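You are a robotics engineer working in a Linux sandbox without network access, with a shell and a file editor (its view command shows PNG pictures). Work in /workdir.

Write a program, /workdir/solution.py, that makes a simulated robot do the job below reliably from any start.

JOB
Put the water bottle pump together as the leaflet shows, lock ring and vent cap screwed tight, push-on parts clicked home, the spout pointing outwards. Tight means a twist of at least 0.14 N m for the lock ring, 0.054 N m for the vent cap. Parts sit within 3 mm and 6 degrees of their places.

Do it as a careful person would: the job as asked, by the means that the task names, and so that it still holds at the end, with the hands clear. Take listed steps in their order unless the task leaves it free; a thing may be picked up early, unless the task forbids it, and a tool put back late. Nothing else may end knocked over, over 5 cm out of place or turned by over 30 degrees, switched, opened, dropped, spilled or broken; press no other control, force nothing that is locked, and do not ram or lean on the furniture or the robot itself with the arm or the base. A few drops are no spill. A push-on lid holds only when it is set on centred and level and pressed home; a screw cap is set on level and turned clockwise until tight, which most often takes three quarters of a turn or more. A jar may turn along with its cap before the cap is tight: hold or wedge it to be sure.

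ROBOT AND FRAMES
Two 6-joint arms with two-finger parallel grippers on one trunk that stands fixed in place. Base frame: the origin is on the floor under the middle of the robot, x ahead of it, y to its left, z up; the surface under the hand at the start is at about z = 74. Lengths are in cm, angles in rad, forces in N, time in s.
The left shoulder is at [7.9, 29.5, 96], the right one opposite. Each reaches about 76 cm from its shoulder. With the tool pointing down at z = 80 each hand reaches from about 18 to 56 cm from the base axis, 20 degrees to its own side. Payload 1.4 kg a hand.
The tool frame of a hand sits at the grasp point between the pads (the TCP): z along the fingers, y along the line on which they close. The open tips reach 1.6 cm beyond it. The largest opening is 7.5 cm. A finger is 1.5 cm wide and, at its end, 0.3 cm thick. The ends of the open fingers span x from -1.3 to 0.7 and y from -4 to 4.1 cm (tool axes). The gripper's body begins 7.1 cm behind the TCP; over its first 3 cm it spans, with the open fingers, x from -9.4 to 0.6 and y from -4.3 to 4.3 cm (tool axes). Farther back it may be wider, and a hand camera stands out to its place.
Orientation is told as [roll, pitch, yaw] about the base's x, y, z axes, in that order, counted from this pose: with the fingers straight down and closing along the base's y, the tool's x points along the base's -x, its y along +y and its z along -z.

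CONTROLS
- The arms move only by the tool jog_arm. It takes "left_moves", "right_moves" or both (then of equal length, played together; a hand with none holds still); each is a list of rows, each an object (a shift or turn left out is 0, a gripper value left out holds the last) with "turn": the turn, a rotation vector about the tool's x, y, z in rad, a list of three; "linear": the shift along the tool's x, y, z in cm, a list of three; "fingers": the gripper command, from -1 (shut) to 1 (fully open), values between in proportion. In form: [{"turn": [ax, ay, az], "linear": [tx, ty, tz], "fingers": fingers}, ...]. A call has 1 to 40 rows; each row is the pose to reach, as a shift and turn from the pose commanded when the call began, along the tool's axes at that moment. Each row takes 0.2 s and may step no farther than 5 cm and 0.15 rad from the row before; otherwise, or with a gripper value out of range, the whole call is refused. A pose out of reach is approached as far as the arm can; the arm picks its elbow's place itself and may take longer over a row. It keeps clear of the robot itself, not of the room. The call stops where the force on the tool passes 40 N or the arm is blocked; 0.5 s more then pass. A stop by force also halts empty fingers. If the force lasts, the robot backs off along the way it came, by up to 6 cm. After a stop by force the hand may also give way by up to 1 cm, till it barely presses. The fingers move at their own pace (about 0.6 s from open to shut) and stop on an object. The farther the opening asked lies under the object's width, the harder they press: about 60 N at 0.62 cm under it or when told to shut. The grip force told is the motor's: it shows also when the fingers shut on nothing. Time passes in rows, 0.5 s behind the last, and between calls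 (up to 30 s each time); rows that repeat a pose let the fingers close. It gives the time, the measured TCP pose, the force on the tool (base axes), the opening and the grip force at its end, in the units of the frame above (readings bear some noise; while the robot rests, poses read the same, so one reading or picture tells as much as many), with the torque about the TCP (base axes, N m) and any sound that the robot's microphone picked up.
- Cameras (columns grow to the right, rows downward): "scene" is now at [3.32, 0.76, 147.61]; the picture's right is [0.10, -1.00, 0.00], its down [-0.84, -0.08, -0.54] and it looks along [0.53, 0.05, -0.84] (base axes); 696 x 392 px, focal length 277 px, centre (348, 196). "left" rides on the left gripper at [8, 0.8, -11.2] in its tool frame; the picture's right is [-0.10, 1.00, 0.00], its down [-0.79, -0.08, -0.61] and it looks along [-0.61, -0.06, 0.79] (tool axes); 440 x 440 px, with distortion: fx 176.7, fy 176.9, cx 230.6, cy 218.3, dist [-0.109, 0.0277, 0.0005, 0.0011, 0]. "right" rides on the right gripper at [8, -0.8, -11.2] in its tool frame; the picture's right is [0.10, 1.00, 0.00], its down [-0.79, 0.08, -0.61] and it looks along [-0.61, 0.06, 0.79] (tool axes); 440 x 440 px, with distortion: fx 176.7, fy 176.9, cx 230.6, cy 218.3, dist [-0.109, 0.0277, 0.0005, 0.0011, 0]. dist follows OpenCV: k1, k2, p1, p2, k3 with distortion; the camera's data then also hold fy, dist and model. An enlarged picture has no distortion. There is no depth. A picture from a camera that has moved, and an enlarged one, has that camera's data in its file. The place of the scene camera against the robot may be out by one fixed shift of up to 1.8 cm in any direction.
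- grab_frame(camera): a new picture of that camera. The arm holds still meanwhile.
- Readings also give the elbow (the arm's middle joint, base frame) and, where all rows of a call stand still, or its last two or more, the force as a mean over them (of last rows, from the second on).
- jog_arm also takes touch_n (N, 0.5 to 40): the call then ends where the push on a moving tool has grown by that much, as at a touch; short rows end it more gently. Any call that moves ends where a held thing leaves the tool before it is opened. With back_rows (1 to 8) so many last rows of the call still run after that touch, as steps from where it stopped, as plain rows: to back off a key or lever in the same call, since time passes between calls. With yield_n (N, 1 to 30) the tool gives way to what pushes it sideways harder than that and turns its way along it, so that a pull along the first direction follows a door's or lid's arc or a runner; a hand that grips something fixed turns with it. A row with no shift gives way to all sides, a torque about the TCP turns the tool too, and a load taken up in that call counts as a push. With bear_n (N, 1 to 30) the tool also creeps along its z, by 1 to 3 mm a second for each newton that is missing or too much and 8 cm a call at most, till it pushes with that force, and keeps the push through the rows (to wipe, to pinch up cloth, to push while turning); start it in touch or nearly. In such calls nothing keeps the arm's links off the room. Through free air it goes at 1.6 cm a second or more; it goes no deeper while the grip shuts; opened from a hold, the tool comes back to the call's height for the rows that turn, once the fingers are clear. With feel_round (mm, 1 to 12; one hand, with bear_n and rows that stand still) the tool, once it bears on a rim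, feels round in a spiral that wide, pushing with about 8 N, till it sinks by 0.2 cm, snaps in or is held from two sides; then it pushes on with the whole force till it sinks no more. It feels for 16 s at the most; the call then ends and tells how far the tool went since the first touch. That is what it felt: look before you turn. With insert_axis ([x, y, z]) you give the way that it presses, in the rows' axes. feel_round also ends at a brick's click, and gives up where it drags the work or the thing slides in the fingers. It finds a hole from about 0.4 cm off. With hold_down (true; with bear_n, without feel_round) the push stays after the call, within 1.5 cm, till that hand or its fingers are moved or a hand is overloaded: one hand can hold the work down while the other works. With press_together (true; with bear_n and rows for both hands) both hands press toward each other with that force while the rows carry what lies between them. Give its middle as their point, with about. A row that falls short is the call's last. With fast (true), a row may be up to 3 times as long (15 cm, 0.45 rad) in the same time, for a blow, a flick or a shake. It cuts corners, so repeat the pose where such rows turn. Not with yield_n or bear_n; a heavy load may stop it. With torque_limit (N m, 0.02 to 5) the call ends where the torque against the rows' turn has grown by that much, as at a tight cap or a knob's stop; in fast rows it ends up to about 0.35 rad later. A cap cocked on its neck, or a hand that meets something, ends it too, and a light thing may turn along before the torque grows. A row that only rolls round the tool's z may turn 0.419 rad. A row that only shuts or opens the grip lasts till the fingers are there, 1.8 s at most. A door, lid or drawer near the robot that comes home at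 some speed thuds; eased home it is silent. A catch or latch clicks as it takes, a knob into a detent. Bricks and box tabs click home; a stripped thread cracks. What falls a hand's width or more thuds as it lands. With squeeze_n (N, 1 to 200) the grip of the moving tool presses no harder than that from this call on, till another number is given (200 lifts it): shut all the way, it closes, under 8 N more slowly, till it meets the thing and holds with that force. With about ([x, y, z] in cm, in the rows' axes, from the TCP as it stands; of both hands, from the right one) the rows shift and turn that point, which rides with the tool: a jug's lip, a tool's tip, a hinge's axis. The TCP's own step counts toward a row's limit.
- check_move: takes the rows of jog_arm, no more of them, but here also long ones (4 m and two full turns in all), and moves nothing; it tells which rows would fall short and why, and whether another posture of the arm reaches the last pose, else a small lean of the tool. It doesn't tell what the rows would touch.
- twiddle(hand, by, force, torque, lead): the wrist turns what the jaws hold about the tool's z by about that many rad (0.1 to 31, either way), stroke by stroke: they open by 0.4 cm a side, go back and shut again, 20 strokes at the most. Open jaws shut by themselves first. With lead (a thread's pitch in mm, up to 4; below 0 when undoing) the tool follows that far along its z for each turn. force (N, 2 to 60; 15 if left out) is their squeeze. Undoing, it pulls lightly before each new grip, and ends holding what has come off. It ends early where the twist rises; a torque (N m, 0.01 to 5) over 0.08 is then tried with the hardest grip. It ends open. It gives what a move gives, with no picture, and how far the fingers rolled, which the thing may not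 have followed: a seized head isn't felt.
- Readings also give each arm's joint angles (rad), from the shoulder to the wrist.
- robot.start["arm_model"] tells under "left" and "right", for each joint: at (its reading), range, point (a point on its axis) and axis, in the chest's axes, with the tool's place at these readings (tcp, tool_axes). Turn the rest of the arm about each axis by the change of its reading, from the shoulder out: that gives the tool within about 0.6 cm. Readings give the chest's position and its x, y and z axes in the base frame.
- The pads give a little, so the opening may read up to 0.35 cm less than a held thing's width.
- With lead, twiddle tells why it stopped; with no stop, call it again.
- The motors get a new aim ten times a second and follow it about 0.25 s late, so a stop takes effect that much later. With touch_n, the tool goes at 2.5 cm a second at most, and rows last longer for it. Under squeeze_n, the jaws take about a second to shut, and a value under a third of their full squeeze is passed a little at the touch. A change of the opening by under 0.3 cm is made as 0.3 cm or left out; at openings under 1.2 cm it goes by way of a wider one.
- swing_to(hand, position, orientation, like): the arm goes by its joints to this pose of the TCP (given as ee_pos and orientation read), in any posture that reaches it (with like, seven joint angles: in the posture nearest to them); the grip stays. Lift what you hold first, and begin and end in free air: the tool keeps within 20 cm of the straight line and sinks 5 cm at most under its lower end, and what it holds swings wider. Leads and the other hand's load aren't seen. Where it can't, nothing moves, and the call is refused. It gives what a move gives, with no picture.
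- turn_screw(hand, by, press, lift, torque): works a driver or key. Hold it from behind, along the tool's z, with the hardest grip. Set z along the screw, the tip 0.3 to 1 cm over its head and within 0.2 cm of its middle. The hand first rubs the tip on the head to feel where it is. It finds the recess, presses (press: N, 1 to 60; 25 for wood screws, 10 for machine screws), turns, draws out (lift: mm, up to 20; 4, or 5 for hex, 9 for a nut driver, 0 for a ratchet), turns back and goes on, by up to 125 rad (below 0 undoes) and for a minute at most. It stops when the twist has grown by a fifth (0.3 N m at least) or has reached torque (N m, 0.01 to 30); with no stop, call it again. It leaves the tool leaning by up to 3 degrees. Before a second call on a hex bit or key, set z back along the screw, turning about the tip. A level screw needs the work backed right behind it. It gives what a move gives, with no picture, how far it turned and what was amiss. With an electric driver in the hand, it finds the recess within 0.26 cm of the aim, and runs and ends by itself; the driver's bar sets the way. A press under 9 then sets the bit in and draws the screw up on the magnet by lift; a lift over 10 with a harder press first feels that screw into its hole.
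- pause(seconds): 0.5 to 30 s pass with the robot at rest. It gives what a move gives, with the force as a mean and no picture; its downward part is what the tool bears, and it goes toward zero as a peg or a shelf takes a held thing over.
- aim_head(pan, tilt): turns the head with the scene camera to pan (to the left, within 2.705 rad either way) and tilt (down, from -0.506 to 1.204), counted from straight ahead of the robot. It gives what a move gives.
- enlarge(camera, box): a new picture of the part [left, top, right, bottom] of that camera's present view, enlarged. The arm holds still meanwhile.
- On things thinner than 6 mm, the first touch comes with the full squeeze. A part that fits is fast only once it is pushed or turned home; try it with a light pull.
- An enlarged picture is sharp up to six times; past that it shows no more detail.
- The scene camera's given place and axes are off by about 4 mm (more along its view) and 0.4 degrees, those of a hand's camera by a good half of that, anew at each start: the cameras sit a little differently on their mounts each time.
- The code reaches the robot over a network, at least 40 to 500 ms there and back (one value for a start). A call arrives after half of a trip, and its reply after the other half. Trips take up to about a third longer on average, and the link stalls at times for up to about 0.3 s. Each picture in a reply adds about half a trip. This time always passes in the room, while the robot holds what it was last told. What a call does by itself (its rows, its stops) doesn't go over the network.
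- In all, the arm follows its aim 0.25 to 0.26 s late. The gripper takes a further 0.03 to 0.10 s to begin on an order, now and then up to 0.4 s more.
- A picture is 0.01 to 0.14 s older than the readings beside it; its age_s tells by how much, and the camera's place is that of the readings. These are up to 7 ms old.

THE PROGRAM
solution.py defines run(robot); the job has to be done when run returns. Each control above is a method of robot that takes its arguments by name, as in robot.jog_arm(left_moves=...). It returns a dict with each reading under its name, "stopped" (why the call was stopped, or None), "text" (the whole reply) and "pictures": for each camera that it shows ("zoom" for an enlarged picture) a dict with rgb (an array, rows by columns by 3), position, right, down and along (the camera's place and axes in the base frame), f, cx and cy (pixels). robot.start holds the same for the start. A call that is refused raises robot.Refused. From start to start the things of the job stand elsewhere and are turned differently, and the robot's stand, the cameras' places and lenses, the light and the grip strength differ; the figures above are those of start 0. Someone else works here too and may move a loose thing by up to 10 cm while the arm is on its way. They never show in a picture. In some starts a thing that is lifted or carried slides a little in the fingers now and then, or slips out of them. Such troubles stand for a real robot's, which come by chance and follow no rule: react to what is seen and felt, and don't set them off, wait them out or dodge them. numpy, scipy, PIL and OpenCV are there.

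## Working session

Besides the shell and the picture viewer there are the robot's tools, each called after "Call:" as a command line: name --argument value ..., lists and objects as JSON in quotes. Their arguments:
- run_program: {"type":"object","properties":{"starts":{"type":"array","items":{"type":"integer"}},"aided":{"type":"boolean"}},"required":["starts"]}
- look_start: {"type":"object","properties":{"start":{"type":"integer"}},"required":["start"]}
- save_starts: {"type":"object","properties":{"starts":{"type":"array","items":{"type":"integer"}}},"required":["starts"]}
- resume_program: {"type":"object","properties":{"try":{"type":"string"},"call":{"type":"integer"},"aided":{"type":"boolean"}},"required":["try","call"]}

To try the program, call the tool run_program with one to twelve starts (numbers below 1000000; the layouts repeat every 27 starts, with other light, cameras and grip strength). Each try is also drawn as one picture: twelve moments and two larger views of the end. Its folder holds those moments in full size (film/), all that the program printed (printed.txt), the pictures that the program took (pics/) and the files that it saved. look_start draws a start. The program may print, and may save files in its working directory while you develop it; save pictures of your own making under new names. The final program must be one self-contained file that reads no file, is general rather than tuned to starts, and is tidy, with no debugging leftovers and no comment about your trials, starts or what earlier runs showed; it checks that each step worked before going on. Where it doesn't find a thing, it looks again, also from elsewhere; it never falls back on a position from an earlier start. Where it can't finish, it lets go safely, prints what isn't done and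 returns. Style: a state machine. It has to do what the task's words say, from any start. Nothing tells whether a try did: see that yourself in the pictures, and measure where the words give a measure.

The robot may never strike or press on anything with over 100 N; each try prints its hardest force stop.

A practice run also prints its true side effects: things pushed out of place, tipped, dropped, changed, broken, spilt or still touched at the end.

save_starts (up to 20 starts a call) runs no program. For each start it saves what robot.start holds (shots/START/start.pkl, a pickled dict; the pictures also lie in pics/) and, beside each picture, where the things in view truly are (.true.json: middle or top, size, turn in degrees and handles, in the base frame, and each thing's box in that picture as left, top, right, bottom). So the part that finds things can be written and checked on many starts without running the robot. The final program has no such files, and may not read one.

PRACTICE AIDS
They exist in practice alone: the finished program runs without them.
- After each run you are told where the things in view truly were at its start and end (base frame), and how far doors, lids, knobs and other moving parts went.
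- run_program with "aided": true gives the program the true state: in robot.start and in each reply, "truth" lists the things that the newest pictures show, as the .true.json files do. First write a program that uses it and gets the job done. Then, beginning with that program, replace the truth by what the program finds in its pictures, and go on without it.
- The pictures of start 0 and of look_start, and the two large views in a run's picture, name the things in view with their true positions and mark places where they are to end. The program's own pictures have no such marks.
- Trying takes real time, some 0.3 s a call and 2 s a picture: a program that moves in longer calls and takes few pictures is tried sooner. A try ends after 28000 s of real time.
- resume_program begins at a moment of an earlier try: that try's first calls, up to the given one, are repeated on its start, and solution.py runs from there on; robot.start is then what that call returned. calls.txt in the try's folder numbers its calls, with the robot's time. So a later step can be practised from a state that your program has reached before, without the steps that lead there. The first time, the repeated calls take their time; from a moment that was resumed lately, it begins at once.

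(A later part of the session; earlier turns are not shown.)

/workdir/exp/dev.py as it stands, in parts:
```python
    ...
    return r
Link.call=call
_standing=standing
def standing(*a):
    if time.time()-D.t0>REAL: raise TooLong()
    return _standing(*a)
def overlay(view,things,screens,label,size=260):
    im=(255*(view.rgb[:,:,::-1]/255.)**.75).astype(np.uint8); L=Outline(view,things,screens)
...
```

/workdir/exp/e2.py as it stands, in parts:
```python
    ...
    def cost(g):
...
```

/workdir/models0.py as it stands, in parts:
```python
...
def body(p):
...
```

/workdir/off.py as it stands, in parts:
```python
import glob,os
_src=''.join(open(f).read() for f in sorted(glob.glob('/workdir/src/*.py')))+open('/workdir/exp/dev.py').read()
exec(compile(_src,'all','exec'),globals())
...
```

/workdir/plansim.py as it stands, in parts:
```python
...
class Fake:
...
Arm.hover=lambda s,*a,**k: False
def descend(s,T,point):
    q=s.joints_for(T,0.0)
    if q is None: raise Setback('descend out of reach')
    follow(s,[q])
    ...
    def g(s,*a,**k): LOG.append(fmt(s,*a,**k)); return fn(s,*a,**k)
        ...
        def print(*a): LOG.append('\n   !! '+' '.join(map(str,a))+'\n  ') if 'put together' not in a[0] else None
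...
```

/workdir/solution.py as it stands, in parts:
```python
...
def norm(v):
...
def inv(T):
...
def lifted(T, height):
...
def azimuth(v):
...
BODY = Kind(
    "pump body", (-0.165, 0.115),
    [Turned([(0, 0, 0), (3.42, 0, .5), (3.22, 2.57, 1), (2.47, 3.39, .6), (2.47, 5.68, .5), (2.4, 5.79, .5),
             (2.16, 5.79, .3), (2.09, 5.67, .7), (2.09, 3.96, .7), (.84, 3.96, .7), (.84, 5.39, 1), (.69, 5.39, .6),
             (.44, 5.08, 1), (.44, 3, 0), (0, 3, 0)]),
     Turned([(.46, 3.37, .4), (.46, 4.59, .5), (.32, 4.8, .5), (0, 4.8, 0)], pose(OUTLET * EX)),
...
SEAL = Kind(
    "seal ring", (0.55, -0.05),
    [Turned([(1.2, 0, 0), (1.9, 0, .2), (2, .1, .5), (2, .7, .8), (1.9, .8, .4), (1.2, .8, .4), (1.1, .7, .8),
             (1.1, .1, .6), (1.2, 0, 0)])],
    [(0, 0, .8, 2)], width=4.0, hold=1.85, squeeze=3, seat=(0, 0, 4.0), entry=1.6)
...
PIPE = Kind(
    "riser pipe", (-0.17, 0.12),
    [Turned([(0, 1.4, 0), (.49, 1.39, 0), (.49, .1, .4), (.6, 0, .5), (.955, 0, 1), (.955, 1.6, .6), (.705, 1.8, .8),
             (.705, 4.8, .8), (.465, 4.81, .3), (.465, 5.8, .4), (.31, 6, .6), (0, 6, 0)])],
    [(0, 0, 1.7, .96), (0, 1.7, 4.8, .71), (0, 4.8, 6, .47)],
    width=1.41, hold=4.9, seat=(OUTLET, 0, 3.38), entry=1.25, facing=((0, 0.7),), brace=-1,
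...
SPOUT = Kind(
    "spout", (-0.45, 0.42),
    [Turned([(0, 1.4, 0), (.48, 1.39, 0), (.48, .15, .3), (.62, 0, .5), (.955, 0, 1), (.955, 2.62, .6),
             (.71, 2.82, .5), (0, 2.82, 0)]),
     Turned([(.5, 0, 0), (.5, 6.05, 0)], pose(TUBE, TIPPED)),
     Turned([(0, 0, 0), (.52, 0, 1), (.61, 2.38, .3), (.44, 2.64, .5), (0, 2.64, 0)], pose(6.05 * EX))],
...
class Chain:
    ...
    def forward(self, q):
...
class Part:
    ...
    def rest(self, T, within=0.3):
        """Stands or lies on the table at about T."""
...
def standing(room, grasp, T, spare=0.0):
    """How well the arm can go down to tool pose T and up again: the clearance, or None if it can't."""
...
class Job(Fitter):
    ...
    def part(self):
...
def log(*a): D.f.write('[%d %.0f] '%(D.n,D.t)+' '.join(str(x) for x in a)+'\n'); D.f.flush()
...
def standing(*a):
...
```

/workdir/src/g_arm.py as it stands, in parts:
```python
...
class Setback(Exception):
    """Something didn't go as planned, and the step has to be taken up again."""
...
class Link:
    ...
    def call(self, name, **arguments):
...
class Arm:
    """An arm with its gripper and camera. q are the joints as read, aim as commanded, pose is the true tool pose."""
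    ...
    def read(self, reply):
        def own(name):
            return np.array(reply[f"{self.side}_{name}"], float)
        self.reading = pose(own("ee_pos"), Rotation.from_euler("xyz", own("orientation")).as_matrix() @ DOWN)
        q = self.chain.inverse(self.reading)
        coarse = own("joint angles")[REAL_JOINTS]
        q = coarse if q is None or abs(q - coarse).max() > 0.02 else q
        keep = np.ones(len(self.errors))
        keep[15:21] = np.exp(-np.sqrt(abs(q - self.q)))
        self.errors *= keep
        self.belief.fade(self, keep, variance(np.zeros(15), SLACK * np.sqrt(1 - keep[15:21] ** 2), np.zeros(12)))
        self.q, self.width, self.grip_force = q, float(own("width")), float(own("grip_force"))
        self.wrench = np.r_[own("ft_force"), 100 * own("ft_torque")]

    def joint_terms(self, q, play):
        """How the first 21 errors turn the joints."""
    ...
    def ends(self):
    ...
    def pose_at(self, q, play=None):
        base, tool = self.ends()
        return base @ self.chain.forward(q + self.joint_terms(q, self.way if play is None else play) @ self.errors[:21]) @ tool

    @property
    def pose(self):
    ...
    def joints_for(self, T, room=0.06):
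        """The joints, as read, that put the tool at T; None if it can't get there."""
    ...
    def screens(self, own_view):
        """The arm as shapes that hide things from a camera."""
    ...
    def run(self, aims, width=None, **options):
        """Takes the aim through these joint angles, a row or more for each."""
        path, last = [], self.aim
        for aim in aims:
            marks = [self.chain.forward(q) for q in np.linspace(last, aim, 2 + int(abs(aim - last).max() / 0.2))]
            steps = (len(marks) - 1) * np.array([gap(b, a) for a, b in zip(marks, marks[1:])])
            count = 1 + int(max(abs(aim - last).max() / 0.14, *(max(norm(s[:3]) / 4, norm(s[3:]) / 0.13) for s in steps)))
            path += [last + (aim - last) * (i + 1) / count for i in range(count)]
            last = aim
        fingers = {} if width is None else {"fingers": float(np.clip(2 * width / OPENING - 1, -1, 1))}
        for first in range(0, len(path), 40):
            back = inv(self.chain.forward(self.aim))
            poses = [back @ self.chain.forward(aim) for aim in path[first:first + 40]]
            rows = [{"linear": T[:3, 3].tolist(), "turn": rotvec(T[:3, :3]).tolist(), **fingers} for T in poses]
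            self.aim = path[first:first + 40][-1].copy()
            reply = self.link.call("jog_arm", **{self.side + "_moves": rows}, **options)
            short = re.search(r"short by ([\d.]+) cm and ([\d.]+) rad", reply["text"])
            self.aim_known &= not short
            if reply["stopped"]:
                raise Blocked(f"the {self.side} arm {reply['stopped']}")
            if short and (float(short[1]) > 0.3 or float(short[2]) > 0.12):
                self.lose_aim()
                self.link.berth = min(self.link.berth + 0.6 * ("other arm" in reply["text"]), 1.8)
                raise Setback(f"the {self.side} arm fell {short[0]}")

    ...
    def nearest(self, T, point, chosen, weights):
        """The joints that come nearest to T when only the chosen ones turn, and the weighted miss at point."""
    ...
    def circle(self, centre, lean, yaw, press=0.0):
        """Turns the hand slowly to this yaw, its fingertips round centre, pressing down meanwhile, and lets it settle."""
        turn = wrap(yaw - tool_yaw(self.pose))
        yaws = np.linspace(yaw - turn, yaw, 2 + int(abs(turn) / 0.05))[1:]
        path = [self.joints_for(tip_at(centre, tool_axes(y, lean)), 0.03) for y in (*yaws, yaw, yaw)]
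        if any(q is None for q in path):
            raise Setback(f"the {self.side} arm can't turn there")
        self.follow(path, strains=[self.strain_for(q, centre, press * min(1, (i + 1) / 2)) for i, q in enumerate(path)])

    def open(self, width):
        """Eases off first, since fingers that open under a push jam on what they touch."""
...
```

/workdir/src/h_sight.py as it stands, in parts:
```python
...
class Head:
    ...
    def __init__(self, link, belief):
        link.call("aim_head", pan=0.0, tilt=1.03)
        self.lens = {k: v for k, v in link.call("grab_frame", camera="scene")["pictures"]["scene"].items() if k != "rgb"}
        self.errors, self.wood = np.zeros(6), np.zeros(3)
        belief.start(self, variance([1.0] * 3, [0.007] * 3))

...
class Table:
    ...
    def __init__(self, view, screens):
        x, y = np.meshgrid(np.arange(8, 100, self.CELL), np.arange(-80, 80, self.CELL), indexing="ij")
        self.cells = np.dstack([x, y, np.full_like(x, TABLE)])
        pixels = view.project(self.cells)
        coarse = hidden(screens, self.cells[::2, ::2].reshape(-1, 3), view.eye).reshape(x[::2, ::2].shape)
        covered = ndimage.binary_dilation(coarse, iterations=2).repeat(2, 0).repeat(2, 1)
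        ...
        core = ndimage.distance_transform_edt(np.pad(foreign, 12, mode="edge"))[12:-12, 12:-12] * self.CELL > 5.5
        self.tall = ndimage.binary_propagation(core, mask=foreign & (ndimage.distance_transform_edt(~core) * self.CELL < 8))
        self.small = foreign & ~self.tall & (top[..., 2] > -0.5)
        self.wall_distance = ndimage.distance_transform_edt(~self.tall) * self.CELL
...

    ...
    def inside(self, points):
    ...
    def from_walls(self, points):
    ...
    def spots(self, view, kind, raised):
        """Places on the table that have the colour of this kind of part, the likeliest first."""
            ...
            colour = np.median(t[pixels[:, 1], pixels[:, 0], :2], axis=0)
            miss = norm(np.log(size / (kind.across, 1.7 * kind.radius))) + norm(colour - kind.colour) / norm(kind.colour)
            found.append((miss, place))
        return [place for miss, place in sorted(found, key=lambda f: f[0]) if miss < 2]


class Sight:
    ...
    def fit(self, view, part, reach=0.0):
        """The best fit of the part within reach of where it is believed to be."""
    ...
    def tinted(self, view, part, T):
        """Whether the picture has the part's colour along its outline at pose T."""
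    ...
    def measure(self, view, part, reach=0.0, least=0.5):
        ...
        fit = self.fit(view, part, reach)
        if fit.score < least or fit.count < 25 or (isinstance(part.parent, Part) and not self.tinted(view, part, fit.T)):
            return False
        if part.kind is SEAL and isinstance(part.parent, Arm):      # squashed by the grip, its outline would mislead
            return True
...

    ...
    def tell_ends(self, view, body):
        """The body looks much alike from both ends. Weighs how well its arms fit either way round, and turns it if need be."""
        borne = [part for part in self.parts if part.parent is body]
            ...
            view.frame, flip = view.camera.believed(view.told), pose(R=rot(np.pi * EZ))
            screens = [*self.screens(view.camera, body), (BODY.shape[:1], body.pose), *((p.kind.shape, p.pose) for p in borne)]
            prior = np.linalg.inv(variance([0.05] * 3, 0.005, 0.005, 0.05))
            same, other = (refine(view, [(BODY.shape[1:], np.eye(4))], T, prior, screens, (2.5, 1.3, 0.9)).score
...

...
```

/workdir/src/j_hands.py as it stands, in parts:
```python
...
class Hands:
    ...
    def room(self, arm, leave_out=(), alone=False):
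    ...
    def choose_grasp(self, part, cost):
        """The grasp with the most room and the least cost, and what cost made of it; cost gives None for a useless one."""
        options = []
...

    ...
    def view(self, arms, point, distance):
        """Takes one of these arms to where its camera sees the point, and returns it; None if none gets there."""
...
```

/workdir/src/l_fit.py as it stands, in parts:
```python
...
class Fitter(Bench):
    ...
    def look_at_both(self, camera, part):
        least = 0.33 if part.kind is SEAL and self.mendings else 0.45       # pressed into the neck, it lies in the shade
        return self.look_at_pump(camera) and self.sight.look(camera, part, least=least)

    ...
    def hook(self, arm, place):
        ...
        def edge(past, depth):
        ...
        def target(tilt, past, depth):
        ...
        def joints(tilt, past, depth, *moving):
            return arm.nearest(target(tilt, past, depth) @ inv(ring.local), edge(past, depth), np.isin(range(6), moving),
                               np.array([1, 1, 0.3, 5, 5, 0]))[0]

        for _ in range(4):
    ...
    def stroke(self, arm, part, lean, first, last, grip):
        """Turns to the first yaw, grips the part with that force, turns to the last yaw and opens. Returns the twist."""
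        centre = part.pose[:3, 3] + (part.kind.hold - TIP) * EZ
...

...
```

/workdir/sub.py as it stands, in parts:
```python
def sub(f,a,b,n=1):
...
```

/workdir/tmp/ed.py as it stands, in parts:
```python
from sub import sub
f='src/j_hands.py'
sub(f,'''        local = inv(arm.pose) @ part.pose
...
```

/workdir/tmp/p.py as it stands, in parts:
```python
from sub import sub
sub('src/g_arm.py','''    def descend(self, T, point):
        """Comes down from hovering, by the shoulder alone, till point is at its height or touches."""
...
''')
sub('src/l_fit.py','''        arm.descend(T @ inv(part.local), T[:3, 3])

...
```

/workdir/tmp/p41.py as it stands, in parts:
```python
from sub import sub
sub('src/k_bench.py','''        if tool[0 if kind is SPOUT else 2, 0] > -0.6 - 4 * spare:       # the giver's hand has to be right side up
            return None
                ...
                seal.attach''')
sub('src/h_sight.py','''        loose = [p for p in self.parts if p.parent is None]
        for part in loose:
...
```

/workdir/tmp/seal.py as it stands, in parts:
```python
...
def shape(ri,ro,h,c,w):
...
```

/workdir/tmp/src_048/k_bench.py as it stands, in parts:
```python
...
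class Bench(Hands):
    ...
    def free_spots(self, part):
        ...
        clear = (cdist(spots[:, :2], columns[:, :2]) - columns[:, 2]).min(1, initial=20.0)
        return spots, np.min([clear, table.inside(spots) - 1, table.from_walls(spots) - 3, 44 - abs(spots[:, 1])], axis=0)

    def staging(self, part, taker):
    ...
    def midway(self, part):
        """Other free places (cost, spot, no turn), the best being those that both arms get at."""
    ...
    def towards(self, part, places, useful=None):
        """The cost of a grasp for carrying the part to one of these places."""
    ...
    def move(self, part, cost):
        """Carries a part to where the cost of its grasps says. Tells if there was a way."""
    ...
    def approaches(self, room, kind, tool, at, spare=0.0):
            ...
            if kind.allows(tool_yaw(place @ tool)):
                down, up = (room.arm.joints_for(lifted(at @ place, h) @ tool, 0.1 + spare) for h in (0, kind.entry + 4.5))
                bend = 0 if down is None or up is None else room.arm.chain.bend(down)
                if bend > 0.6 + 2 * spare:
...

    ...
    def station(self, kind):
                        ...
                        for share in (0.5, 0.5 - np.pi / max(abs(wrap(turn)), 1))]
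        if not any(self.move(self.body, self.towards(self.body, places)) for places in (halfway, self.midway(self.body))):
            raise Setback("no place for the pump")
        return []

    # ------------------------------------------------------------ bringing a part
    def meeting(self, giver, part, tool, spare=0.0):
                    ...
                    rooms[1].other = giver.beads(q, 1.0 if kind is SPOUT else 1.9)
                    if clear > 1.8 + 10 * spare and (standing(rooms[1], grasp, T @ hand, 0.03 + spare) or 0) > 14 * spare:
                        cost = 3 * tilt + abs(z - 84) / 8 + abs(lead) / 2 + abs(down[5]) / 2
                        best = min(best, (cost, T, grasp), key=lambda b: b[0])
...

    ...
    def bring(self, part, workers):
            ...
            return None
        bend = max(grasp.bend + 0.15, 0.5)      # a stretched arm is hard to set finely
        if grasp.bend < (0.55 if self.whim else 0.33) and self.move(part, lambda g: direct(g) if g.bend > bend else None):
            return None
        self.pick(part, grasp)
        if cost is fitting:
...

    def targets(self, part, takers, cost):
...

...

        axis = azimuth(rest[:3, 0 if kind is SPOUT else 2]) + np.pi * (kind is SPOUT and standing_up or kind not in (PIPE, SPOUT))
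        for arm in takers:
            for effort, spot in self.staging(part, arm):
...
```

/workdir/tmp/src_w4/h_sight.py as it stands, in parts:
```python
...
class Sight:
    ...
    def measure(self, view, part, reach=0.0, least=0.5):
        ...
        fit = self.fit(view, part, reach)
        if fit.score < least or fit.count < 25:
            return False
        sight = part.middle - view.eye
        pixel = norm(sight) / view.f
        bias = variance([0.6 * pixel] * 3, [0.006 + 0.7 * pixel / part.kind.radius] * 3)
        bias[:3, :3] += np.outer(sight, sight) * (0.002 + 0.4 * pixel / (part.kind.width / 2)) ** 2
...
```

```bash
cd /workdir && cp -r src tmp/src_pre_tidy && cat sub.py && PYTHONPATH=.:$PYTHONPATH python - <<'EOF'
from sub import sub
def rep(f,a,b):
    s=open('src/'+f).read(); assert s.count(a)==1,(f,a,s.count(a)); open('src/'+f,'w').write(s.replace(a,b))
rep('g_arm.py',"""        base, tool = self.ends()
        return base @ self.chain.forward(q + self.joint_terms(q, self.way if play is None else play) @ self.errors[:21]) @ tool
""","""        base, tool = self.ends()
        true = q + self.joint_terms(q, self.way if play is None else play) @ self.errors[:21]
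        return base @ self.chain.forward(true) @ tool
""")
rep('g_arm.py',"""            count = 1 + int(max(abs(aim - last).max() / 0.14, *(max(norm(s[:3]) / 4, norm(s[3:]) / 0.13) for s in steps)))
""","""            rows = max(max(norm(s[:3]) / 4, norm(s[3:]) / 0.13) for s in steps)
            count = 1 + int(max(abs(aim - last).max() / 0.14, rows))
""".replace("rows = max(max","longest = max(max").replace("0.14, rows)","0.14, longest)"))
rep('g_arm.py','"""Turns the hand slowly to this yaw, its fingertips round centre, pressing down meanwhile, and lets it settle."""','"""Turns the hand slowly to this yaw, its fingertips round centre and pressing down, and lets it settle."""')
rep('h_sight.py',"""        self.lens = {k: v for k, v in link.call("grab_frame", camera="scene")["pictures"]["scene"].items() if k != "rgb"}
""","""        picture = link.call("grab_frame", camera="scene")["pictures"]["scene"]
        self.lens = {key: value for key, value in picture.items() if key != "rgb"}
""")
rep('h_sight.py',"""        self.tall = ndimage.binary_propagation(core, mask=foreign & (ndimage.distance_transform_edt(~core) * self.CELL < 8))
""","""        near_core = ndimage.distance_transform_edt(~core) * self.CELL < 8
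        self.tall = ndimage.binary_propagation(core, mask=foreign & near_core)
""")
rep('h_sight.py',"""            miss = norm(np.log(size / (kind.across, 1.7 * kind.radius))) + norm(colour - kind.colour) / norm(kind.colour)
            found.append((miss, place))
""","""            off_size = norm(np.log(size / (kind.across, 1.7 * kind.radius)))
            found.append((off_size + norm(colour - kind.colour) / norm(kind.colour), place))
""")
rep('h_sight.py',"""        if fit.score < least or fit.count < 25 or (isinstance(part.parent, Part) and not self.tinted(view, part, fit.T)):
            return False
""","""        if fit.score < least or fit.count < 25:
            return False
        if isinstance(part.parent, Part) and not self.tinted(view, part, fit.T):
            return False
""")
rep('h_sight.py','"""The body looks much alike from both ends. Weighs how well its arms fit either way round, and turns it if need be."""','"""The body looks much alike from both ends. Weighs how well its arms fit either way round."""')
rep('h_sight.py',"""            screens = [*self.screens(view.camera, body), (BODY.shape[:1], body.pose), *((p.kind.shape, p.pose) for p in borne)]
""","""            screens = self.screens(view.camera, body) + [(BODY.shape[:1], body.pose)]
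            screens += [(part.kind.shape, part.pose) for part in borne]
""")
rep('j_hands.py','"""The grasp with the most room and the least cost, and what cost made of it; cost gives None for a useless one."""','"""The grasp with the most room and the least cost, and its plan; cost(grasp) gives (cost, plan) or None."""')
rep('k_bench.py',"""        return spots, np.min([clear, table.inside(spots) - 1, table.from_walls(spots) - 3, 44 - abs(spots[:, 1])], axis=0)
""","""        limits = [table.inside(spots) - 1, table.from_walls(spots) - 3, 44 - abs(spots[:, 1])]
        return spots, np.min([clear, *limits], axis=0)
""")
rep('k_bench.py',"""                down, up = (room.arm.joints_for(lifted(at @ place, h) @ tool, 0.1 + spare) for h in (0, kind.entry + 4.5))
""","""                down, up = (room.arm.joints_for(lifted(at @ place, height) @ tool, 0.1 + spare)
                            for height in (0, kind.entry + 4.5))
""")
rep('k_bench.py',"""        if not any(self.move(self.body, self.towards(self.body, places)) for places in (halfway, self.midway(self.body))):
            raise Setback("no place for the pump")
        return []
""","""        for places in (halfway, self.midway(self.body)):
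            if self.move(self.body, self.towards(self.body, places)):
                return []
        raise Setback("no place for the pump")
""")
rep('k_bench.py',"""                    if clear > 1.8 + 10 * spare and (standing(rooms[1], grasp, T @ hand, 0.03 + spare) or 0) > 14 * spare:
""","""                    roomy = clear > 1.8 + 10 * spare
                    if roomy and (standing(rooms[1], grasp, T @ hand, 0.03 + spare) or 0) > 14 * spare:
""")
rep('k_bench.py',"""        bend = max(grasp.bend + 0.15, 0.5)      # a stretched arm is hard to set finely
        if grasp.bend < (0.55 if self.whim else 0.33) and self.move(part, lambda g: direct(g) if g.bend > bend else None):
            return None
""","""        if grasp.bend < (0.55 if self.whim else 0.33):      # a stretched arm is hard to set finely
            bend = max(grasp.bend + 0.15, 0.5)
            if self.move(part, lambda other: direct(other) if other.bend > bend else None):
                return None
""")
rep('k_bench.py',"""        axis = azimuth(rest[:3, 0 if kind is SPOUT else 2]) + np.pi * (kind is SPOUT and standing_up or kind not in (PIPE, SPOUT))
""","""        backwards = (kind is SPOUT and standing_up) or kind not in (PIPE, SPOUT)
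        axis = azimuth(rest[:3, 0 if kind is SPOUT else 2]) + np.pi * backwards
""")
rep('l_fit.py',"""        least = 0.33 if part.kind is SEAL and self.mendings else 0.45       # pressed into the neck, it lies in the shade
""","""        least = 0.33 if part.kind is SEAL and self.mendings else 0.45       # down in the neck, it lies in the shade
""")
rep('l_fit.py',"""            return arm.nearest(target(tilt, past, depth) @ inv(ring.local), edge(past, depth), np.isin(range(6), moving),
                               np.array([1, 1, 0.3, 5, 5, 0]))[0]
""","""            return arm.nearest(target(tilt, past, depth) @ inv(ring.local), edge(past, depth),
                               np.isin(range(6), moving), np.array([1, 1, 0.3, 5, 5, 0]))[0]
""")
rep('l_fit.py','"""Turns to the first yaw, grips the part with that force, turns to the last yaw and opens. Returns the twist."""','"""Turns to the first yaw, grips the part with that force, turns to the last and opens. Returns the twist."""')
EOF
sed -i 's/^def descend(s,T,point):/def descend(s,T,point,**k):/' plansim.py
awk 'length>120{print FILENAME":"FNR": "length}' src/*.py; ./mk.sh; python -m pyflakes solution.py 2>&1 | head; nproc; ls shots | tr '\n' ' '
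```

```text
def sub(f,a,b,n=1):
    f='/workdir/'+f if not f.startswith('/') else f
    s=open(f).read(); assert s.count(a)>=1,(f,a); assert n==0 or s.count(a)==1,('many',f,a); open(f,'w').write(s.replace(a,b))
python3.13: No module named pyflakes
2
0 1 10 11 12 13 14 15 16 17 18 19 2 20 21 22 23 24 25 26 3 4 5 6 7 8 9 
```

```bash
cd /workdir && python - <<'EOF'
import ast,re,collections
src=open('solution.py').read(); t=ast.parse(src)
names=collections.Counter(re.findall(r'[A-Za-z_]\w*',src))
defs=set()
for n in ast.walk(t):
    if isinstance(n,(ast.FunctionDef,ast.ClassDef)): defs.add(n.name)
    if isinstance(n,ast.Name) and isinstance(n.ctx,ast.Store): defs.add(n.id)
    if isinstance(n,ast.Attribute) and isinstance(n.ctx,ast.Store): defs.add(n.attr)
    if isinstance(n,ast.arg): defs.add(n.arg)
print([d for d in sorted(defs) if names[d]<2])
# unused args / locals per function
for f in ast.walk(t):
    if isinstance(f,ast.FunctionDef):
        loads={n.id for n in ast.walk(f) if isinstance(n,ast.Name) and isinstance(n.ctx,ast.Load)}
        st={n.id for n in ast.walk(f) if isinstance(n,ast.Name) and isinstance(n.ctx,ast.Store)}|{a.arg for a in f.args.args}
        u=[s for s in st-loads if s not in('self','_')]
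        if u: print(f.name,u)
# attributes stored but never loaded
ld={n.attr for n in ast.walk(t) if isinstance(n,ast.Attribute) and isinstance(n.ctx,ast.Load)}
print({n.attr for n in ast.walk(t) if isinstance(n,ast.Attribute) and isinstance(n.ctx,ast.Store)}-ld)
EOF
(python plansim.py 0 9 14 17 > tmp/ps_a.txt 2>&1 &) ; python plansim.py 0 10 11 23 > tmp/ps_b.txt 2>&1; sleep 20; cat tmp/ps_a.txt tmp/ps_b.txt
```

```text
['wrench']
edges ['eye', 'step']
hides ['eye']
terms ['point']
{'wrench'}
9 body(51,-16) 41s DONE: seal:R(0.2) | ball:R | cage:L(0.6) ->(34,-8,52) cage:R(0.2) | body:R ->(41,-21,90) bellows:R(0.2) | ring:L ->(40,-4,-125) ring:R span0.8 | cap:R span1.0 | body:R ->(42,-8,-46) pipe:L(0.5) ->(36,14,74) pipe:L(0.2) pipe:R | spout:R ->(36,12,-32) spout:L(0.2) spout:R | top:R |
14 body(52,6) 45s DONE: body:R(0.6) ->(40,-22,88) seal:L ->(40,-2,97) seal:R | ball:R(0.8) | cage:R | bellows:L(0.8) ->(34,0,69) bellows:R | ring:R span0.8 | cap:R span0.9 | body:R ->(37,3,46) pipe:L(0.5) ->(38,-22,-123) pipe:R pipe:L | spout:R ->(34,-20,96) spout:R spout:L | top:L(0.6) ->(38,24,106) top:L |
10 body(34,-12) 21s DONE: seal:L | ball:R(0.6) | cage:L(0.6) ->(32,10,169) cage:R | body:R ->(40,-21,88) bellows:L ->(36,8,-54) bellows:R | ring:R span0.8 | cap:R span0.9 | body:R ->(38,-16,-72) pipe:L(0.5) pipe:R | spout:L(0.2) spout:R | top:R |
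11 body(34,-19) 29s DONE: seal:R | ball:R(0.6) | cage:L ->(36,0,-140) cage:R | body:R ->(40,-22,88) bellows:L ->(36,-4,-108) bellows:R | ring:R span0.8 | cap:R span0.9 | body:R ->(40,-12,-51) pipe:L(0.2) pipe:R | spout:L(0.5) spout:R | top:R |
23 body(49,-4) 33s DONE: seal:L(0.8) ->(36,0,99) seal:R | ball:R(0.6) | cage:R | body:R(0.2) ->(48,-16,98) bellows:L ->(40,2,44) bellows:R(0.2) | ring:L ->(38,2,-21) ring:R span0.8 | cap:R(0.6) ->(38,-36,151) cap:R span0.9 | body:R ->(40,3,45) pipe:R(0.2) pipe:L | spout:R spout:L | top:L(0.8) ->(38,24,-151) top:L |
```

```bash
cd /workdir && PYTHONPATH=.:$PYTHONPATH python - <<'EOF'
from sub import sub
sub('src/g_arm.py',"""        self.wrench = np.r_[own("ft_force"), 100 * own("ft_torque")]
""","")
sub('exp/dev.py',"Link.call=call\n","""Link.call=call
_read=Arm.read
def read_(self,reply):
    _read(self,reply); self.wrench=np.r_[reply[self.side+'_ft_force'],100*np.array(reply[self.side+'_ft_torque'])]
Arm.read=read_
""")
EOF
./mk.sh exp/dev.py && rm -rf tmp/src_051 && cp -r src tmp/src_051
```

```text
(no output)
```

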